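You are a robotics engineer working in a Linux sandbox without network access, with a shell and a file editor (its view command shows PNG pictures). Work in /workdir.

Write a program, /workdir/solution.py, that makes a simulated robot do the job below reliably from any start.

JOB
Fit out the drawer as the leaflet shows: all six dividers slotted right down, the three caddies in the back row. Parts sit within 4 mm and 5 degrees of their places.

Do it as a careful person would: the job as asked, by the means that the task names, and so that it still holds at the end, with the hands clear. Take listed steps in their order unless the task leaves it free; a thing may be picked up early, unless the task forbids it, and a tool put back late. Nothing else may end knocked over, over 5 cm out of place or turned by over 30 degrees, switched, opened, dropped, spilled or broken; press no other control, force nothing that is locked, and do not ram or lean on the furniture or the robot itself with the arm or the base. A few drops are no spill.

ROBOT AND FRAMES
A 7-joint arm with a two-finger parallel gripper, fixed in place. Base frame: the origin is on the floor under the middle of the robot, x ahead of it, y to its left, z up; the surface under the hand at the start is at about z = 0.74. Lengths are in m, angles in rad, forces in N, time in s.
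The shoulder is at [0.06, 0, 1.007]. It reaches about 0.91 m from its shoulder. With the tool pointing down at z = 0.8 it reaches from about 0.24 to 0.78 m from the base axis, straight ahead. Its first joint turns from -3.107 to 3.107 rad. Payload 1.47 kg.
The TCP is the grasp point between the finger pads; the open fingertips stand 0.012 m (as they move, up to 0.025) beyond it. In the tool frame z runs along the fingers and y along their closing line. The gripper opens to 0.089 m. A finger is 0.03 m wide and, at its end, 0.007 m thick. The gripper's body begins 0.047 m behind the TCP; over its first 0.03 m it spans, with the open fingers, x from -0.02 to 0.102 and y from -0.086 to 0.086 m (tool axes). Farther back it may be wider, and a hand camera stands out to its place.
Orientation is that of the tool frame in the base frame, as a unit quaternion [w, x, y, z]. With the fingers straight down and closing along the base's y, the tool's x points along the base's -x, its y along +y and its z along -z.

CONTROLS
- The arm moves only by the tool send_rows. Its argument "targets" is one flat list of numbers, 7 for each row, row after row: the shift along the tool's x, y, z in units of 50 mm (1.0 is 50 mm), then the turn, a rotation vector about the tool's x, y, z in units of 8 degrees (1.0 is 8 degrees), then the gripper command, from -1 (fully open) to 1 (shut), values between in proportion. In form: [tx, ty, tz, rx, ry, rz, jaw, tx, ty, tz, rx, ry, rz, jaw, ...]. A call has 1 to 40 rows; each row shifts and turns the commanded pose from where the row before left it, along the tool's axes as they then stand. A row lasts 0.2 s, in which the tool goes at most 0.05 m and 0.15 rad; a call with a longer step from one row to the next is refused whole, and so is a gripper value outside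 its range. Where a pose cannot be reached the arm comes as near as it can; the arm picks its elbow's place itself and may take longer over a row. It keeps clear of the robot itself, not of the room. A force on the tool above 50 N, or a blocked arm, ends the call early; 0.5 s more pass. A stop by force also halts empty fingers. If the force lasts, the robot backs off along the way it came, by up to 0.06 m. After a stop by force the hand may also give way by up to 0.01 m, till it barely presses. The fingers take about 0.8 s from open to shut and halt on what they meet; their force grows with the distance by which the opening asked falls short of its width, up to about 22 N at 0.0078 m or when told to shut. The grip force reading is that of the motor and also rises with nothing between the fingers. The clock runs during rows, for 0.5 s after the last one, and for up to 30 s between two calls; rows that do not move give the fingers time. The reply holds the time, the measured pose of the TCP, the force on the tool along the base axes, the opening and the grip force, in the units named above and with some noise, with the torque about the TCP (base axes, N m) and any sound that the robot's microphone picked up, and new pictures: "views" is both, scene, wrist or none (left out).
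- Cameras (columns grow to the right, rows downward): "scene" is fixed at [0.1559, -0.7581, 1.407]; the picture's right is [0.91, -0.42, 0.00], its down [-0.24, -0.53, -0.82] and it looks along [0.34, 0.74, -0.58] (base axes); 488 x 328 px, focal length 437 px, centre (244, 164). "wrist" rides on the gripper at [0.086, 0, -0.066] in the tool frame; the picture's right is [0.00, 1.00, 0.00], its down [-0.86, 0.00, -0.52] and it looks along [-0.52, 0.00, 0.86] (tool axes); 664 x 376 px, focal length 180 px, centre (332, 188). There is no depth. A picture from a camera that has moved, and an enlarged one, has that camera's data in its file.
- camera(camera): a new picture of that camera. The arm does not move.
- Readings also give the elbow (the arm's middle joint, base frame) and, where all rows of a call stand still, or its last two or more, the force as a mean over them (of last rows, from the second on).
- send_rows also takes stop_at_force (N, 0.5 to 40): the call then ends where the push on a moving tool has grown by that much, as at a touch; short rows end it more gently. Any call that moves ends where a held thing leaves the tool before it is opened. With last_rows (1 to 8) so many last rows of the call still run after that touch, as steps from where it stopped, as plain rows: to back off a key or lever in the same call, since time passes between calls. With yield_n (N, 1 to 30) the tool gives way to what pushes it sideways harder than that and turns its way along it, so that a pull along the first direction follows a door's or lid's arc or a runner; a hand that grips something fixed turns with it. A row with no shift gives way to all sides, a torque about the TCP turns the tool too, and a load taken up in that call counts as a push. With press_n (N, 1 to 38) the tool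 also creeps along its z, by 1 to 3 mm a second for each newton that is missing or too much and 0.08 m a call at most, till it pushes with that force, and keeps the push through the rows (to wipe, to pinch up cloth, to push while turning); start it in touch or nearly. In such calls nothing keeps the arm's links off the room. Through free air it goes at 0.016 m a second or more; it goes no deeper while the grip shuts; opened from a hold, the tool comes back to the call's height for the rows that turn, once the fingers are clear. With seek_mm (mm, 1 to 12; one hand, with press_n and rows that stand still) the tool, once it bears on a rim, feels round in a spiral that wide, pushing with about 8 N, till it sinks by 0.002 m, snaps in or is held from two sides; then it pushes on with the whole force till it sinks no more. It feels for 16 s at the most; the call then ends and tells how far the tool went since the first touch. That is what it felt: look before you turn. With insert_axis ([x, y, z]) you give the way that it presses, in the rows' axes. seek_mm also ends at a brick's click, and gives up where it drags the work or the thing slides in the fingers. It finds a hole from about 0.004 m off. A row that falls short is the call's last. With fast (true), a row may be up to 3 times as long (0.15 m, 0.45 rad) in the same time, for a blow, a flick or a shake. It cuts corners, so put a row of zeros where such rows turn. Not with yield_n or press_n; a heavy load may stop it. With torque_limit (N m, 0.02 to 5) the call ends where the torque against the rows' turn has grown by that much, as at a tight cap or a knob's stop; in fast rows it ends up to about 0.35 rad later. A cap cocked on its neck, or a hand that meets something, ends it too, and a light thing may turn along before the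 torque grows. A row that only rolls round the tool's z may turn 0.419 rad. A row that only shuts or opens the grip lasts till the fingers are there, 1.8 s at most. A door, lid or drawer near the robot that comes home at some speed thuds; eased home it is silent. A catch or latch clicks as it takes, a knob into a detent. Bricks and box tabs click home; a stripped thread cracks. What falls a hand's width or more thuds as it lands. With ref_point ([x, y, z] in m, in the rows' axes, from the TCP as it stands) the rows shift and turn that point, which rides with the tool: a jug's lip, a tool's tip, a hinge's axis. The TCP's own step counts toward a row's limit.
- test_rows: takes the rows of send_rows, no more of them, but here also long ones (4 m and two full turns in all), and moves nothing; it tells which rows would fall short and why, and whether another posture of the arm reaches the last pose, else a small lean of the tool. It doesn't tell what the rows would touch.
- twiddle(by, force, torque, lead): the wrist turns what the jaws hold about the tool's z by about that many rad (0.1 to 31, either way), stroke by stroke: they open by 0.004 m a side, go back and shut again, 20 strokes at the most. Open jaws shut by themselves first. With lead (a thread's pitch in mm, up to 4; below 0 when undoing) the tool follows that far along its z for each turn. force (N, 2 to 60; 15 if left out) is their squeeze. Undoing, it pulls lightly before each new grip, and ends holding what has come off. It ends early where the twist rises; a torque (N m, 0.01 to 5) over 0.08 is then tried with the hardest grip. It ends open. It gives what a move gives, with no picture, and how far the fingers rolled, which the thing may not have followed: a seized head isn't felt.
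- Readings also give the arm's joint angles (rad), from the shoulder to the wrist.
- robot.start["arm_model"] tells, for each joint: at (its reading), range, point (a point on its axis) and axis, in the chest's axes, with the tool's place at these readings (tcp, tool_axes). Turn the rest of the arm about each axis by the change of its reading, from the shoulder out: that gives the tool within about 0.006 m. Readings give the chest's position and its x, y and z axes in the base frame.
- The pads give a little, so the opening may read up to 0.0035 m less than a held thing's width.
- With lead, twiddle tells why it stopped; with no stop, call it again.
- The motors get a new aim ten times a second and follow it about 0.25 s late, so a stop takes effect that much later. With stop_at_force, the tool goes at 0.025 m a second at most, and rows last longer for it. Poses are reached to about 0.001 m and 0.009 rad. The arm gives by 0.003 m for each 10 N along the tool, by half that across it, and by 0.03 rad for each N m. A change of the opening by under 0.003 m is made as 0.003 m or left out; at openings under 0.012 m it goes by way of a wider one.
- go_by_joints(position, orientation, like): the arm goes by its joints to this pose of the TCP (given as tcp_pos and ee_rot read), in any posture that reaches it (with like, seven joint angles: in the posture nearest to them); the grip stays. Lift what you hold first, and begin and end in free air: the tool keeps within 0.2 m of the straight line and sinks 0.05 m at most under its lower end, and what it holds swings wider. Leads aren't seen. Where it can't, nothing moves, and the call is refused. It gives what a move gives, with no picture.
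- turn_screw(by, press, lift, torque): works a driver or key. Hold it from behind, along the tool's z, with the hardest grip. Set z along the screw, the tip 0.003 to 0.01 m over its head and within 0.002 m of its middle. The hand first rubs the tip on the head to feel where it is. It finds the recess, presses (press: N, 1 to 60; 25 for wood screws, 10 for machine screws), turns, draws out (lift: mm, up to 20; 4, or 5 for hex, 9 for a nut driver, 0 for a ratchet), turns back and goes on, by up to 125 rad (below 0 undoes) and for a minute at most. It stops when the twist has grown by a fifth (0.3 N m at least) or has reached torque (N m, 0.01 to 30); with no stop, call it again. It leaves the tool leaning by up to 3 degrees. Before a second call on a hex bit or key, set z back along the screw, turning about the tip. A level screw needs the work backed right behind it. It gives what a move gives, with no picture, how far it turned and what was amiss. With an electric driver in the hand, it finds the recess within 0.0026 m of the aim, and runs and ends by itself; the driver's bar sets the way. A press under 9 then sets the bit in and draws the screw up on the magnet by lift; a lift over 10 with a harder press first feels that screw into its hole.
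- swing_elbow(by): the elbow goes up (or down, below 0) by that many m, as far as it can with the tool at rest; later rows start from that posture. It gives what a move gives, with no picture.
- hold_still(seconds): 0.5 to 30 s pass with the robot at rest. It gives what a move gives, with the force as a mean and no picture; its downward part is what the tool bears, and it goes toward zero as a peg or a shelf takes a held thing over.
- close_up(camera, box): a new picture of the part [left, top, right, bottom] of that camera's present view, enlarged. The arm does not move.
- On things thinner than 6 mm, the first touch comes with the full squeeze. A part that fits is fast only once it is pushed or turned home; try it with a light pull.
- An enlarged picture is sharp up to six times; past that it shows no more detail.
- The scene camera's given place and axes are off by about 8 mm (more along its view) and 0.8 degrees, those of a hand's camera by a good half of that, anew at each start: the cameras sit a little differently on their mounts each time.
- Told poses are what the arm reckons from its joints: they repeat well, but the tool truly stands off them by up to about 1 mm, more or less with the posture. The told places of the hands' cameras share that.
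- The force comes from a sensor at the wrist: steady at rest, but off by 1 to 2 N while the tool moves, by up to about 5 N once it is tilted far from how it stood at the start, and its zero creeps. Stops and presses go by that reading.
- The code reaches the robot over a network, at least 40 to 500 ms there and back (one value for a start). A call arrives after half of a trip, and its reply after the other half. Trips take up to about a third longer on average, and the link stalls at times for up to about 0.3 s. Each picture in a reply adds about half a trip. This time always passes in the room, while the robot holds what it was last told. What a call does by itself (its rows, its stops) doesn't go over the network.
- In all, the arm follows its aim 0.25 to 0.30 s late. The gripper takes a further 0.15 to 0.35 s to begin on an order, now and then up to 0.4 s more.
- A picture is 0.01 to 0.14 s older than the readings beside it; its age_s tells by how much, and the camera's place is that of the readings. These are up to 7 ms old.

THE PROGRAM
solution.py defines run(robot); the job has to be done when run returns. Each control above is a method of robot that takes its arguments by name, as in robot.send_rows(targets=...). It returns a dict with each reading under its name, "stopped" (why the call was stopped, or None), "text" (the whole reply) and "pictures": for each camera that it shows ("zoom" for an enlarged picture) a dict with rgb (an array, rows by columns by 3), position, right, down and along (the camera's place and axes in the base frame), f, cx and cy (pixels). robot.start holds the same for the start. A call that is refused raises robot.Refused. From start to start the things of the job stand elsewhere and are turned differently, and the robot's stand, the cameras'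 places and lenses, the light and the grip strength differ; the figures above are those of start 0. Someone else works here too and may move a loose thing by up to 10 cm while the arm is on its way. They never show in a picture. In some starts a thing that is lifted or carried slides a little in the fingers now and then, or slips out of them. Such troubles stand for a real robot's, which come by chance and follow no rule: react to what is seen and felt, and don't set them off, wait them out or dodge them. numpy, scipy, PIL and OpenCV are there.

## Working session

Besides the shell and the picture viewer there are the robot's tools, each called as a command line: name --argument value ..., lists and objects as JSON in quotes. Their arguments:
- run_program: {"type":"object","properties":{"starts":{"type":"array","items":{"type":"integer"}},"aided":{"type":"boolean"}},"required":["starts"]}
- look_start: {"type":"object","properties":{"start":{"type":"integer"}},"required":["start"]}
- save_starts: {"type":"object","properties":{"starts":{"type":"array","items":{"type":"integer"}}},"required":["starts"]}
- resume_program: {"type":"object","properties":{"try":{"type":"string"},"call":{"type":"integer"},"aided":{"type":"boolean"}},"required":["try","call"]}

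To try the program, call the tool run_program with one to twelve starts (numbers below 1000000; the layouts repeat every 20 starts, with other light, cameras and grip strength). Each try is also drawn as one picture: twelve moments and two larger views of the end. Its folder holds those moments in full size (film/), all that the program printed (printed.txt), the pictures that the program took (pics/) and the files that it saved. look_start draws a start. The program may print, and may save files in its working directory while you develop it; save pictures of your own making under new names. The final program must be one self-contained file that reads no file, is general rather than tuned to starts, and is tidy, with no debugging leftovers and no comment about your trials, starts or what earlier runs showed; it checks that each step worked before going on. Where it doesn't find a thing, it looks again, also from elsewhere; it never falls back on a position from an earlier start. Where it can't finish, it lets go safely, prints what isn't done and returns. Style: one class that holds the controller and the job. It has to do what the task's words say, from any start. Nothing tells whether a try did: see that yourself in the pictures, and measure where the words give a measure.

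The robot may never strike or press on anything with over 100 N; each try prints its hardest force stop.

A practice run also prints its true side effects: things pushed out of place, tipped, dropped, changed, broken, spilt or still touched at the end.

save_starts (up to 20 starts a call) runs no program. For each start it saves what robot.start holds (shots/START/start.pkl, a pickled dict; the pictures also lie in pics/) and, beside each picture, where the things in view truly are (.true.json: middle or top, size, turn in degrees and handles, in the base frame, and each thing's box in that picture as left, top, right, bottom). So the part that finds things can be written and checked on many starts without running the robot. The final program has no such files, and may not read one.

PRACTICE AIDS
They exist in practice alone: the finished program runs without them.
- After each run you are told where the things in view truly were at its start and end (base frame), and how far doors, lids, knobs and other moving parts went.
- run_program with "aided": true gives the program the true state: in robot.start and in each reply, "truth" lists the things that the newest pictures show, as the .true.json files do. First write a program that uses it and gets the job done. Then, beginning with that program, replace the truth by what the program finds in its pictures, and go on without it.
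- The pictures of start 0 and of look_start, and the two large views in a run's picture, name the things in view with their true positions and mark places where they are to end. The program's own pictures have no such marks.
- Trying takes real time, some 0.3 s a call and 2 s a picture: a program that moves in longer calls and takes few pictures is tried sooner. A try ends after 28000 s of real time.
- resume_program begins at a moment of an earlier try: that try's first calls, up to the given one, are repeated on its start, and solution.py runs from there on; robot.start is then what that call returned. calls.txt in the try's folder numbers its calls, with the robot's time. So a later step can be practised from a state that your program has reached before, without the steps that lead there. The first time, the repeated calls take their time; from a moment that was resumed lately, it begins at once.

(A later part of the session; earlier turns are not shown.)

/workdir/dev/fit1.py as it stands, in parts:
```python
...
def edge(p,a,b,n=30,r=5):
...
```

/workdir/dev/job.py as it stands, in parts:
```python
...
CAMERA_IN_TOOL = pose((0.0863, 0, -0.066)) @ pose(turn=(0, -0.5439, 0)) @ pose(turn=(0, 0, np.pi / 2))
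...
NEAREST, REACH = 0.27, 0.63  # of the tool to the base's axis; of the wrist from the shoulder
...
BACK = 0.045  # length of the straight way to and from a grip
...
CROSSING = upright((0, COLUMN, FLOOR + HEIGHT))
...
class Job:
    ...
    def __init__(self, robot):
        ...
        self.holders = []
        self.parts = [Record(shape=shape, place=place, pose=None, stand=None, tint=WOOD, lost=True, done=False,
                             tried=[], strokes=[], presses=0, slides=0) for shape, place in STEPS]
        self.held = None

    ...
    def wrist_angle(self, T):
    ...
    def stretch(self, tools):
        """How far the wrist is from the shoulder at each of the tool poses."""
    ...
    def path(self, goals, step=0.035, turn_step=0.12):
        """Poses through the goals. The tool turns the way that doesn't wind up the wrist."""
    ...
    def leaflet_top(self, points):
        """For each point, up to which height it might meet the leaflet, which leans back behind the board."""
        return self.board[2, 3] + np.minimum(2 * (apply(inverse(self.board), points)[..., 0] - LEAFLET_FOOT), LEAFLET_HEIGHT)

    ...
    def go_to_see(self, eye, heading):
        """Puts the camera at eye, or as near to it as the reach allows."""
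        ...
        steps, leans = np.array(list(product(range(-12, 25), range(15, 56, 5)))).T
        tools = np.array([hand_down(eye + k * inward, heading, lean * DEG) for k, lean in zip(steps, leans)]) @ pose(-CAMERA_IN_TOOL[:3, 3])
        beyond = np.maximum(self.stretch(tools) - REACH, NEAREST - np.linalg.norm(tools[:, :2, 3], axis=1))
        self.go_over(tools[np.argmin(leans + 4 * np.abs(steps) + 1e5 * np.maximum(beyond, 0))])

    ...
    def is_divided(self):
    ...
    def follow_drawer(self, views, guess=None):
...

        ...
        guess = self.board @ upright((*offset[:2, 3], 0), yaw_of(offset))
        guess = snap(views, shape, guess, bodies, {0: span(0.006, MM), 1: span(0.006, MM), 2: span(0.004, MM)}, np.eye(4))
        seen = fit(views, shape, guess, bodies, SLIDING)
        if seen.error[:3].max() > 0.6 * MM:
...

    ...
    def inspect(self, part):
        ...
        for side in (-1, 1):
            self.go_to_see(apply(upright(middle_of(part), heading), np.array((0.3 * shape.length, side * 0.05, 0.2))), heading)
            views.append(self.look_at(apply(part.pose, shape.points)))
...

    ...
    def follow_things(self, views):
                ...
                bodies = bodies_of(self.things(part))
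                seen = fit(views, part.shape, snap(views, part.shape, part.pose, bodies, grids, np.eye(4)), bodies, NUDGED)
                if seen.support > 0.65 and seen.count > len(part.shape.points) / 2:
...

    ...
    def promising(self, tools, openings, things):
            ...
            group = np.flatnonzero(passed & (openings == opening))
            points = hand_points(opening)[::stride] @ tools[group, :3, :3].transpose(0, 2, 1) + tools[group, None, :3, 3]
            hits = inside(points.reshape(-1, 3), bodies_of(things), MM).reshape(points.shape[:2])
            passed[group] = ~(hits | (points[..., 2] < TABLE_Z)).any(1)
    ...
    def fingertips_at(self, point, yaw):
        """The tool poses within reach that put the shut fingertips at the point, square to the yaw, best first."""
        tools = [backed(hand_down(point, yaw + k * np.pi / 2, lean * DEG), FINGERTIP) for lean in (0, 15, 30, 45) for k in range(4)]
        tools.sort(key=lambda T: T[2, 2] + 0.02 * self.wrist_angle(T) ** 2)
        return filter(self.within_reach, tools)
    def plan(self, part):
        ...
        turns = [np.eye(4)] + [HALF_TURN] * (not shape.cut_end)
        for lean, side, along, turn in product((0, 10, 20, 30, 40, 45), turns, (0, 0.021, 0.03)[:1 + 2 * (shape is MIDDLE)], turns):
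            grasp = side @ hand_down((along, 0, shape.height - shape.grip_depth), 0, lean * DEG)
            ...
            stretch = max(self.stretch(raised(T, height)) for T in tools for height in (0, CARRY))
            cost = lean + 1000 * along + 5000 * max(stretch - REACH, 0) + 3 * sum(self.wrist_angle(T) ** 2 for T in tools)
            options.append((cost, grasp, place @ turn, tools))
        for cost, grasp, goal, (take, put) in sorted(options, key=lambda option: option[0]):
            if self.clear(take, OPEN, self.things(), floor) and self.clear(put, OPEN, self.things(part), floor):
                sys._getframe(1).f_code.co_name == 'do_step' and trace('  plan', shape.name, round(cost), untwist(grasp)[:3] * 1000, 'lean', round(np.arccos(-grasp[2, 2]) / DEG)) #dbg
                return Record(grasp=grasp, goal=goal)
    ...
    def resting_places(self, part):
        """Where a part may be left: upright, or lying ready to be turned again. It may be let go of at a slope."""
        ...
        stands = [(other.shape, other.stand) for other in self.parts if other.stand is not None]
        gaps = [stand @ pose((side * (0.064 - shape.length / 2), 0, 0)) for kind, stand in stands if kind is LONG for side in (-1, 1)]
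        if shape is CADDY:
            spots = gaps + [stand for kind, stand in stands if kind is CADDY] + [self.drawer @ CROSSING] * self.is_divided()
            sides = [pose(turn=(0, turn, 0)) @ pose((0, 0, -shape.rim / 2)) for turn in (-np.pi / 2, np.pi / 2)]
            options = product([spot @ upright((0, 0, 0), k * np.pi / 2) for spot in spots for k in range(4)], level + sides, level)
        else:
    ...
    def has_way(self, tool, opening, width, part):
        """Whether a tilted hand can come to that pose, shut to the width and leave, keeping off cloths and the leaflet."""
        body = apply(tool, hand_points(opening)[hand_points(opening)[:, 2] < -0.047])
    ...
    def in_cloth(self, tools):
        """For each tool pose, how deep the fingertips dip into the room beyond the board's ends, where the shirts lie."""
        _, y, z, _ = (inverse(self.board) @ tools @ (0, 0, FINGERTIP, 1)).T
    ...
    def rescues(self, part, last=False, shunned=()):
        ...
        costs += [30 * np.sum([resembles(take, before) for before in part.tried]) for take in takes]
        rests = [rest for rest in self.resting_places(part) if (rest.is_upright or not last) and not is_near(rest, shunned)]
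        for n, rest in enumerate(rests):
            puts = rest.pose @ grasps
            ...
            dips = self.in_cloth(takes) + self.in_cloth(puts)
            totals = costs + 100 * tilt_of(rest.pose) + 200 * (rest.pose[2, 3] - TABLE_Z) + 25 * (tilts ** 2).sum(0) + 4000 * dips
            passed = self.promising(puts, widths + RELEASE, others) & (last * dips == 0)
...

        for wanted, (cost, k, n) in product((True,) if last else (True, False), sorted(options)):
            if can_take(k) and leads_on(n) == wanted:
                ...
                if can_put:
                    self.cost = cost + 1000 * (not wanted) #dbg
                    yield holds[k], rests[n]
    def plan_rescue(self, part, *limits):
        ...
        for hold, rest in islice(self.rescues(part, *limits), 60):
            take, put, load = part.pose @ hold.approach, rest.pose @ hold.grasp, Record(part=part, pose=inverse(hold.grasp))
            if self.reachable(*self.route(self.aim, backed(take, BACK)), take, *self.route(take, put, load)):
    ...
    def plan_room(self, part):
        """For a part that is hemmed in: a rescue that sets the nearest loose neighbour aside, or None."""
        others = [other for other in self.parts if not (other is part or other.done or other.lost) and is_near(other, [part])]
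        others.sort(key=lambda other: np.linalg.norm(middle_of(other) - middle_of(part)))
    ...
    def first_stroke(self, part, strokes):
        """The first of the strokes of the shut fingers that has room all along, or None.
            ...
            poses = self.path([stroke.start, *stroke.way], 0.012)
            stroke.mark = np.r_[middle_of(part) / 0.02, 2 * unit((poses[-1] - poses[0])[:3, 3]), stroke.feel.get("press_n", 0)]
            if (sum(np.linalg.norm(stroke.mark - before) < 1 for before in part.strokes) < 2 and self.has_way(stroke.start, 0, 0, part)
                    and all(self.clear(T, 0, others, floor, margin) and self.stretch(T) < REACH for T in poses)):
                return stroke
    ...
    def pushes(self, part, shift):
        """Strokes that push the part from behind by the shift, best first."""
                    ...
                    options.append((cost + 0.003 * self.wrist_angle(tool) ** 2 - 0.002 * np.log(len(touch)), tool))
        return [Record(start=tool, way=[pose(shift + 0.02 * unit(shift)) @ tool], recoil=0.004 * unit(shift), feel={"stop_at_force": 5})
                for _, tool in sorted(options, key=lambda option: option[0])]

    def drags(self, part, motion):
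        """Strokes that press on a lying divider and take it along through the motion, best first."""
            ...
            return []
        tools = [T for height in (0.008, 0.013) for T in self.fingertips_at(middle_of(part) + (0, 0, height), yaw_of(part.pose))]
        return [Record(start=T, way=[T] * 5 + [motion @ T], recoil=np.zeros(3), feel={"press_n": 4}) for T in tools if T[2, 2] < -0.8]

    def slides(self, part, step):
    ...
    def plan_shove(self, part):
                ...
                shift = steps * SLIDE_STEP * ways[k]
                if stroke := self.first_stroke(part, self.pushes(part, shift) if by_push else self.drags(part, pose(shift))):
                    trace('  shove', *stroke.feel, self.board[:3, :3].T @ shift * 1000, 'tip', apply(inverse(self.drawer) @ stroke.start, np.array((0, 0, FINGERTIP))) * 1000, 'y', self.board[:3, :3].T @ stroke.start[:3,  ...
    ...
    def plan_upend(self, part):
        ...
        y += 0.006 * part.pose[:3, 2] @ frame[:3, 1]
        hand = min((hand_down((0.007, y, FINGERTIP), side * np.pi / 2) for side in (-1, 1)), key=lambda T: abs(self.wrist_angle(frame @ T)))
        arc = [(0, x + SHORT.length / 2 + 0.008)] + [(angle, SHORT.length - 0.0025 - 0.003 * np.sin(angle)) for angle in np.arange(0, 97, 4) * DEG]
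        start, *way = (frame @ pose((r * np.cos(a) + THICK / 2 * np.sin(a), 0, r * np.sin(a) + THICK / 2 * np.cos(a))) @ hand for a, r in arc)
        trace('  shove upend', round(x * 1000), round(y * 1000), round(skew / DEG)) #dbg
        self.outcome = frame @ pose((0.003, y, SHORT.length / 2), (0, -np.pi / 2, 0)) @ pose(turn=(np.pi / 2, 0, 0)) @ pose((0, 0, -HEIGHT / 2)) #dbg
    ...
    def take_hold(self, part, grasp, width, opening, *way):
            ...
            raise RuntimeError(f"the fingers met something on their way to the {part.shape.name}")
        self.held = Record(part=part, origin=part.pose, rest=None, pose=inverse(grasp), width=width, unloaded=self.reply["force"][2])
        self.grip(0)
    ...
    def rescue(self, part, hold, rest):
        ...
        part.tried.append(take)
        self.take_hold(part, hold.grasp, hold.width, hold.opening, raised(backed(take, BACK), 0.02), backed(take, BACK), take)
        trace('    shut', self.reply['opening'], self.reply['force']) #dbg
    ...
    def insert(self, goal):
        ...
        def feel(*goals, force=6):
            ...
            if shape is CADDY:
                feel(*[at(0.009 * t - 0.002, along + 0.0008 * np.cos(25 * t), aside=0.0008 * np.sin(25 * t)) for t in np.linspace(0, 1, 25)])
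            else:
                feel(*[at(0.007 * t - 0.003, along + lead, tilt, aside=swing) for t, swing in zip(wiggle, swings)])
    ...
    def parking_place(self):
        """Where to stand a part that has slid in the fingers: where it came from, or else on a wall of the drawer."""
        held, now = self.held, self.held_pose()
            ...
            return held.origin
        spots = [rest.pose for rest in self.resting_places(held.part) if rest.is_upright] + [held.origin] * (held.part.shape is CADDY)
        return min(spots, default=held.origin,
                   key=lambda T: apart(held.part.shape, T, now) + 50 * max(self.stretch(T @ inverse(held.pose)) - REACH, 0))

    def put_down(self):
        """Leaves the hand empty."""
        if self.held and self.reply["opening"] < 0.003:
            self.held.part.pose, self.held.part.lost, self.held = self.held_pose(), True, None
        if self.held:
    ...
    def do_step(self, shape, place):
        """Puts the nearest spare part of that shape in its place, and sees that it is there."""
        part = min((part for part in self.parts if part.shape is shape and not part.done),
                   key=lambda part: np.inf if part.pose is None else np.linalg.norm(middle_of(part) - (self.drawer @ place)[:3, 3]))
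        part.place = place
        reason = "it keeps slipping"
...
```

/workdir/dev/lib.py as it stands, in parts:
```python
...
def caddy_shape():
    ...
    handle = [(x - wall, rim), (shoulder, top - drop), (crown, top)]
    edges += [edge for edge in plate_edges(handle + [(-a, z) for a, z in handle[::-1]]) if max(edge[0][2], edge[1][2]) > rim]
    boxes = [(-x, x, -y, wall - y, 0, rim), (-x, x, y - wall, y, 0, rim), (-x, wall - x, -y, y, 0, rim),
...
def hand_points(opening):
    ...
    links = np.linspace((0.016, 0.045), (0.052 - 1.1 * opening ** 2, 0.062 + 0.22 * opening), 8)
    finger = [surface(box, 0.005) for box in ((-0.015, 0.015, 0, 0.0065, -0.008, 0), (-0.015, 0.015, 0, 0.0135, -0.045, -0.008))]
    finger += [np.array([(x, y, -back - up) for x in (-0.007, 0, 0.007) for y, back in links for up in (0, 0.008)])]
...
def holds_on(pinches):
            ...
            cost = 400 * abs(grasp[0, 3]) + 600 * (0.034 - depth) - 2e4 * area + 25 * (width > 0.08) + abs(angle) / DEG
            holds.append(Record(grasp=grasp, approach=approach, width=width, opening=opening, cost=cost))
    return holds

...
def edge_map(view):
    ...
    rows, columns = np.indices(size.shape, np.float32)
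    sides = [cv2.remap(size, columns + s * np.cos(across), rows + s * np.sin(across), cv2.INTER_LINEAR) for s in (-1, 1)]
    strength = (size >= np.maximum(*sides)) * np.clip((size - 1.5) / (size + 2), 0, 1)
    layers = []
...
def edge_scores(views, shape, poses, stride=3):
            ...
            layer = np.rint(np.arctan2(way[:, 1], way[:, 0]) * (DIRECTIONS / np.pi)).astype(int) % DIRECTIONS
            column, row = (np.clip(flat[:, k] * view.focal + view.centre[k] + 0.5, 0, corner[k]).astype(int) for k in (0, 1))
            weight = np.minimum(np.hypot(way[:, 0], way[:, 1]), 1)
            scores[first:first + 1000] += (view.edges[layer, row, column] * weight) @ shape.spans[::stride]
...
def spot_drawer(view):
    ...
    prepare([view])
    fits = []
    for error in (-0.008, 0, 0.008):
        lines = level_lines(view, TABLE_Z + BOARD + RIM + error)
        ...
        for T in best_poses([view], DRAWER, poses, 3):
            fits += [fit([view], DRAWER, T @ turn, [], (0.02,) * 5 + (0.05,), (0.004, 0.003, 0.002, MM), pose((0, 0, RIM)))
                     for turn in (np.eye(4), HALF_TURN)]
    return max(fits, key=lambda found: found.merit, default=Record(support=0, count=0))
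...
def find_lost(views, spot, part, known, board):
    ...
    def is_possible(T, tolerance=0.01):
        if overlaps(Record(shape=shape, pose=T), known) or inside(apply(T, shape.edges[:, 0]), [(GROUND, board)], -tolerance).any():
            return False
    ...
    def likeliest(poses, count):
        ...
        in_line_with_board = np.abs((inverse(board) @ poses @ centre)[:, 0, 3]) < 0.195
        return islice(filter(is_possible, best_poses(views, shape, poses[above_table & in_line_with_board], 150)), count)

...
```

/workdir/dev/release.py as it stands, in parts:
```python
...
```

```bash
cd /workdir/dev; cp job.py job_v7.py; cp lib.py lib_v7.py; cat > /tmp/wrap.py <<'EOF'
def edit(f, pairs):
    s=open(f).read()
    for a,b in pairs:
        assert s.count(a)==1,(s.count(a),a)
        s=s.replace(a,b)
    open(f,'w').write(s)
edit('/workdir/dev/lib.py',[
("    edges += [edge for edge in plate_edges(handle + [(-a, z) for a, z in handle[::-1]]) if max(edge[0][2], edge[1][2]) > rim]",
 "    handle += [(-a, z) for a, z in handle[::-1]]\n    edges += [(a, b) for a, b in plate_edges(handle) if max(a[2], b[2]) > rim]"),
("    finger = [surface(box, 0.005) for box in ((-0.015, 0.015, 0, 0.0065, -0.008, 0), (-0.015, 0.015, 0, 0.0135, -0.045, -0.008))]",
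 "    finger = [surface((-0.015, 0.015, 0, *box), 0.005) for box in ((0.0065, -0.008, 0), (0.0135, -0.045, -0.008))]"),
("rows + s * np.sin(across), cv2.INTER_LINEAR) for s in (-1, 1)]","rows + s * np.sin(across), cv2.INTER_LINEAR)\n             for s in (-1, 1)]"),
("corner[k]).astype(int) for k in (0, 1))","corner[k]).astype(int)\n                           for k in (0, 1))"),
("    fits = []\n    for error in","    fits, spread, reaches = [], (0.02,) * 5 + (0.05,), (4 * MM, 3 * MM, 2 * MM, MM)\n    for error in"),
("[], (0.02,) * 5 + (0.05,), (0.004, 0.003, 0.002, MM), pose((0, 0, RIM)))\n                     for turn in (np.eye(4), HALF_TURN)]",
 "[], spread, reaches, pose((0, 0, RIM)))\n                     for turn in (np.eye(4), HALF_TURN)]"),
("        if overlaps(Record(shape=shape, pose=T), known) or inside(apply(T, shape.edges[:, 0]), [(GROUND, board)], -tolerance).any():",
 "        is_sunk = inside(apply(T, shape.edges[:, 0]), [(GROUND, board)], -tolerance).any()\n        if is_sunk or overlaps(Record(shape=shape, pose=T), known):"),
("        return islice(filter(is_possible, best_poses(views, shape, poses[above_table & in_line_with_board], 150)), count)",
 "        poses = poses[above_table & in_line_with_board]\n        return islice(filter(is_possible, best_poses(views, shape, poses, 150)), count)"),
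])
edit('/workdir/dev/job.py',[
("        return self.board[2, 3] + np.minimum(2 * (apply(inverse(self.board), points)[..., 0] - LEAFLET_FOOT), LEAFLET_HEIGHT)",
 "        beyond = apply(inverse(self.board), points)[..., 0] - LEAFLET_FOOT\n        return self.board[2, 3] + np.minimum(2 * beyond, LEAFLET_HEIGHT)"),
("zip(steps, leans)]) @ pose(-CAMERA_IN_TOOL[:3, 3])","zip(steps, leans)])\n        tools = tools @ pose(-CAMERA_IN_TOOL[:3, 3])"),
("        guess = snap(views, shape, guess, bodies, {0: span(0.006, MM), 1: span(0.006, MM), 2: span(0.004, MM)}, np.eye(4))\n        seen = fit(views, shape, guess, bodies, SLIDING)",
 "        grids = {0: span(0.006, MM), 1: span(0.006, MM), 2: span(0.004, MM)}\n        seen = fit(views, shape, snap(views, shape, guess, bodies, grids, np.eye(4)), bodies, SLIDING)"),
("            self.go_to_see(apply(upright(middle_of(part), heading), np.array((0.3 * shape.length, side * 0.05, 0.2))), heading)",
 "            eye = apply(upright(middle_of(part), heading), np.array((0.3 * shape.length, side * 0.05, 0.2)))\n            self.go_to_see(eye, heading)"),
("                seen = fit(views, part.shape, snap(views, part.shape, part.pose, bodies, grids, np.eye(4)), bodies, NUDGED)",
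 "                guess = snap(views, part.shape, part.pose, bodies, grids, np.eye(4))\n                seen = fit(views, part.shape, guess, bodies, NUDGED)"),
("            points = hand_points(opening)[::stride] @ tools[group, :3, :3].transpose(0, 2, 1) + tools[group, None, :3, 3]",
 "            points = hand_points(opening)[::stride] @ tools[group, :3, :3].transpose(0, 2, 1)\n            points += tools[group, None, :3, 3]"),
("lean * DEG), FINGERTIP) for lean in (0, 15, 30, 45) for k in range(4)]","lean * DEG), FINGERTIP)\n                 for lean in (0, 15, 30, 45) for k in range(4)]"),
("        for lean, side, along, turn in product((0, 10, 20, 30, 40, 45), turns, (0, 0.021, 0.03)[:1 + 2 * (shape is MIDDLE)], turns):",
 "        offsets = (0, 0.021, 0.03) if shape is MIDDLE else (0,)\n        for lean, side, along, turn in product((0, 10, 20, 30, 40, 45), turns, offsets, turns):"),
("            cost = lean + 1000 * along + 5000 * max(stretch - REACH, 0) + 3 * sum(self.wrist_angle(T) ** 2 for T in tools)",
 "            winding = sum(self.wrist_angle(T) ** 2 for T in tools)\n            cost = lean + 1000 * along + 5000 * max(stretch - REACH, 0) + 3 * winding"),
("0, 0)) for kind, stand in stands if kind is LONG for side in (-1, 1)]","0, 0))\n                for kind, stand in stands if kind is LONG for side in (-1, 1)]"),
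("if kind is CADDY] + [self.drawer @ CROSSING] * self.is_divided()\n","if kind is CADDY]\n            spots += [self.drawer @ CROSSING] * self.is_divided()\n"),
("            options = product([spot @ upright((0, 0, 0), k * np.pi / 2) for spot in spots for k in range(4)], level + sides, level)",
 "            spots = [spot @ upright((0, 0, 0), k * np.pi / 2) for spot in spots for k in range(4)]\n            options = product(spots, level + sides, level)"),
('"""Whether a tilted hand can come to that pose, shut to the width and leave, keeping off cloths and the leaflet."""','"""Whether the hand can come to that pose, shut to the width and leave, keeping off shirts and leaflet."""'),
('"""For each tool pose, how deep the fingertips dip into the room beyond the board\'s ends, where the shirts lie."""','"""For each tool pose, how deep the fingertips dip in beyond the board\'s ends, where the shirts lie."""'),
("self.resting_places(part) if (rest.is_upright or not last) and","self.resting_places(part)\n                 if (rest.is_upright or not last) and"),
("            totals = costs + 100 * tilt_of(rest.pose) + 200 * (rest.pose[2, 3] - TABLE_Z) + 25 * (tilts ** 2).sum(0) + 4000 * dips",
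 "            rest_cost = 100 * tilt_of(rest.pose) + 200 * (rest.pose[2, 3] - TABLE_Z)\n            totals = costs + rest_cost + 25 * (tilts ** 2).sum(0) + 4000 * dips"),
("            take, put, load = part.pose @ hold.approach, rest.pose @ hold.grasp, Record(part=part, pose=inverse(hold.grasp))",
 "            take, put = part.pose @ hold.approach, rest.pose @ hold.grasp\n            load = Record(part=part, pose=inverse(hold.grasp))"),
("self.parts if not (other is part or other.done or other.lost) and is_near","self.parts\n                  if not (other is part or other.done or other.lost) and is_near"),
("""            stroke.mark = np.r_[middle_of(part) / 0.02, 2 * unit((poses[-1] - poses[0])[:3, 3]), stroke.feel.get("press_n", 0)]
            if (sum(np.linalg.norm(stroke.mark - before) < 1 for before in part.strokes) < 2 and self.has_way(stroke.start, 0, 0, part)
""","""            direction = unit((poses[-1] - poses[0])[:3, 3])
            stroke.mark = np.r_[middle_of(part) / 0.02, 2 * direction, stroke.feel.get("press_n", 0)]
            repeats = sum(np.linalg.norm(stroke.mark - before) < 1 for before in part.strokes)
            if (repeats < 2 and self.has_way(stroke.start, 0, 0, part)
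"""),
("""        return [Record(start=tool, way=[pose(shift + 0.02 * unit(shift)) @ tool], recoil=0.004 * unit(shift), feel={"stop_at_force": 5})
""","""        motion, recoil = pose(shift + 0.02 * unit(shift)), 0.004 * unit(shift)
        return [Record(start=tool, way=[motion @ tool], recoil=recoil, feel={"stop_at_force": 5})
"""),
("""        tools = [T for height in (0.008, 0.013) for T in self.fingertips_at(middle_of(part) + (0, 0, height), yaw_of(part.pose))]
        return [Record(start=T, way=[T] * 5 + [motion @ T], recoil=np.zeros(3), feel={"press_n": 4}) for T in tools if T[2, 2] < -0.8]
""","""        spots = [middle_of(part) + (0, 0, height) for height in (0.008, 0.013)]
        return [Record(start=T, way=[T] * 5 + [motion @ T], recoil=np.zeros(3), feel={"press_n": 4})
                for spot in spots for T in self.fingertips_at(spot, yaw_of(part.pose)) if T[2, 2] < -0.8]
"""),
("                if stroke := self.first_stroke(part, self.pushes(part, shift) if by_push else self.drags(part, pose(shift))):",
 "                strokes = self.pushes(part, shift) if by_push else self.drags(part, pose(shift))\n                if stroke := self.first_stroke(part, strokes):"),
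("for side in (-1, 1)), key=lambda T: abs(self.wrist_angle(frame @ T)))","for side in (-1, 1)),\n                   key=lambda T: abs(self.wrist_angle(frame @ T)))"),
("""0.008)] + [(angle, SHORT.length - 0.0025 - 0.003 * np.sin(angle)) for angle in np.arange(0, 97, 4) * DEG]
        start, *way = (frame @ pose((r * np.cos(a) + THICK / 2 * np.sin(a), 0, r * np.sin(a) + THICK / 2 * np.cos(a))) @ hand for a, r in arc)
""","""0.008)]
        arc += [(angle, SHORT.length - 0.0025 - 0.003 * np.sin(angle)) for angle in np.arange(0, 97, 4) * DEG]
        tips = [(r * np.cos(a) + THICK / 2 * np.sin(a), 0, r * np.sin(a) + THICK / 2 * np.cos(a)) for a, r in arc]
        start, *way = (frame @ pose(tip) @ hand for tip in tips)
"""),
("width=width, unloaded=self.reply","width=width,\n                           unloaded=self.reply"),
("        self.take_hold(part, hold.grasp, hold.width, hold.opening, raised(backed(take, BACK), 0.02), backed(take, BACK), take)",
 "        way = raised(backed(take, BACK), 0.02), backed(take, BACK), take\n        self.take_hold(part, hold.grasp, hold.width, hold.opening, *way)"),
("aside=0.0008 * np.sin(25 * t)) for t in np.linspace(0, 1, 25)])","aside=0.0008 * np.sin(25 * t))\n                       for t in np.linspace(0, 1, 25)])"),
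(""" if rest.is_upright] + [held.origin] * (held.part.shape is CADDY)
        return min(spots, default=held.origin,
                   key=lambda T: apart(held.part.shape, T, now) + 50 * max(self.stretch(T @ inverse(held.pose)) - REACH, 0))
""",""" if rest.is_upright]
        spots += [held.origin] * (held.part.shape is CADDY)

        def cost(spot):
            return apart(held.part.shape, spot, now) + 50 * max(self.stretch(spot @ inverse(held.pose)) - REACH, 0)

        return min(spots, default=held.origin, key=cost)
"""),
("""        part = min((part for part in self.parts if part.shape is shape and not part.done),
                   key=lambda part: np.inf if part.pose is None else np.linalg.norm(middle_of(part) - (self.drawer @ place)[:3, 3]))
""","""        target = (self.drawer @ place)[:3, 3]
        part = min((part for part in self.parts if part.shape is shape and not part.done),
                   key=lambda part: np.inf if part.pose is None else np.linalg.norm(middle_of(part) - target))
"""),
("        for wanted, (cost, k, n) in product((True,) if last else (True, False), sorted(options)):","        for wanted, (_, k, n) in product((True,) if last else (True, False), sorted(options)):"),
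("self.cost = cost + 1000","self.cost = _ + 1000"),
("        for cost, grasp, goal, (take, put) in sorted(","        for _, grasp, goal, (take, put) in sorted("),
("shape.name, round(cost), untwist(grasp)","shape.name, round(_), untwist(grasp)"),
('''        """Where to stand a part that has slid in the fingers: where it came from, or else on a wall of the drawer."""''','''        """Where to stand a part that has slid in the fingers: where it came from, or else on the nearest free spot."""'''),
])
EOF
python /tmp/wrap.py && python release.py; awk 'length>120' /workdir/solution.py | wc -l; cd /tmp; python - <<'EOF'
import sys; sys.path[:0]=['/workdir','/workdir/dev']
import solution as S, lib_v6 as O, numpy as np
print(np.allclose(S.hand_points(0.018),O.hand_points(0.018)), np.allclose(S.CADDY.edges,O.CADDY.edges))
EOF
cp /workdir/solution.py /workdir/dev/release1.py
```

```text
0
True True
```

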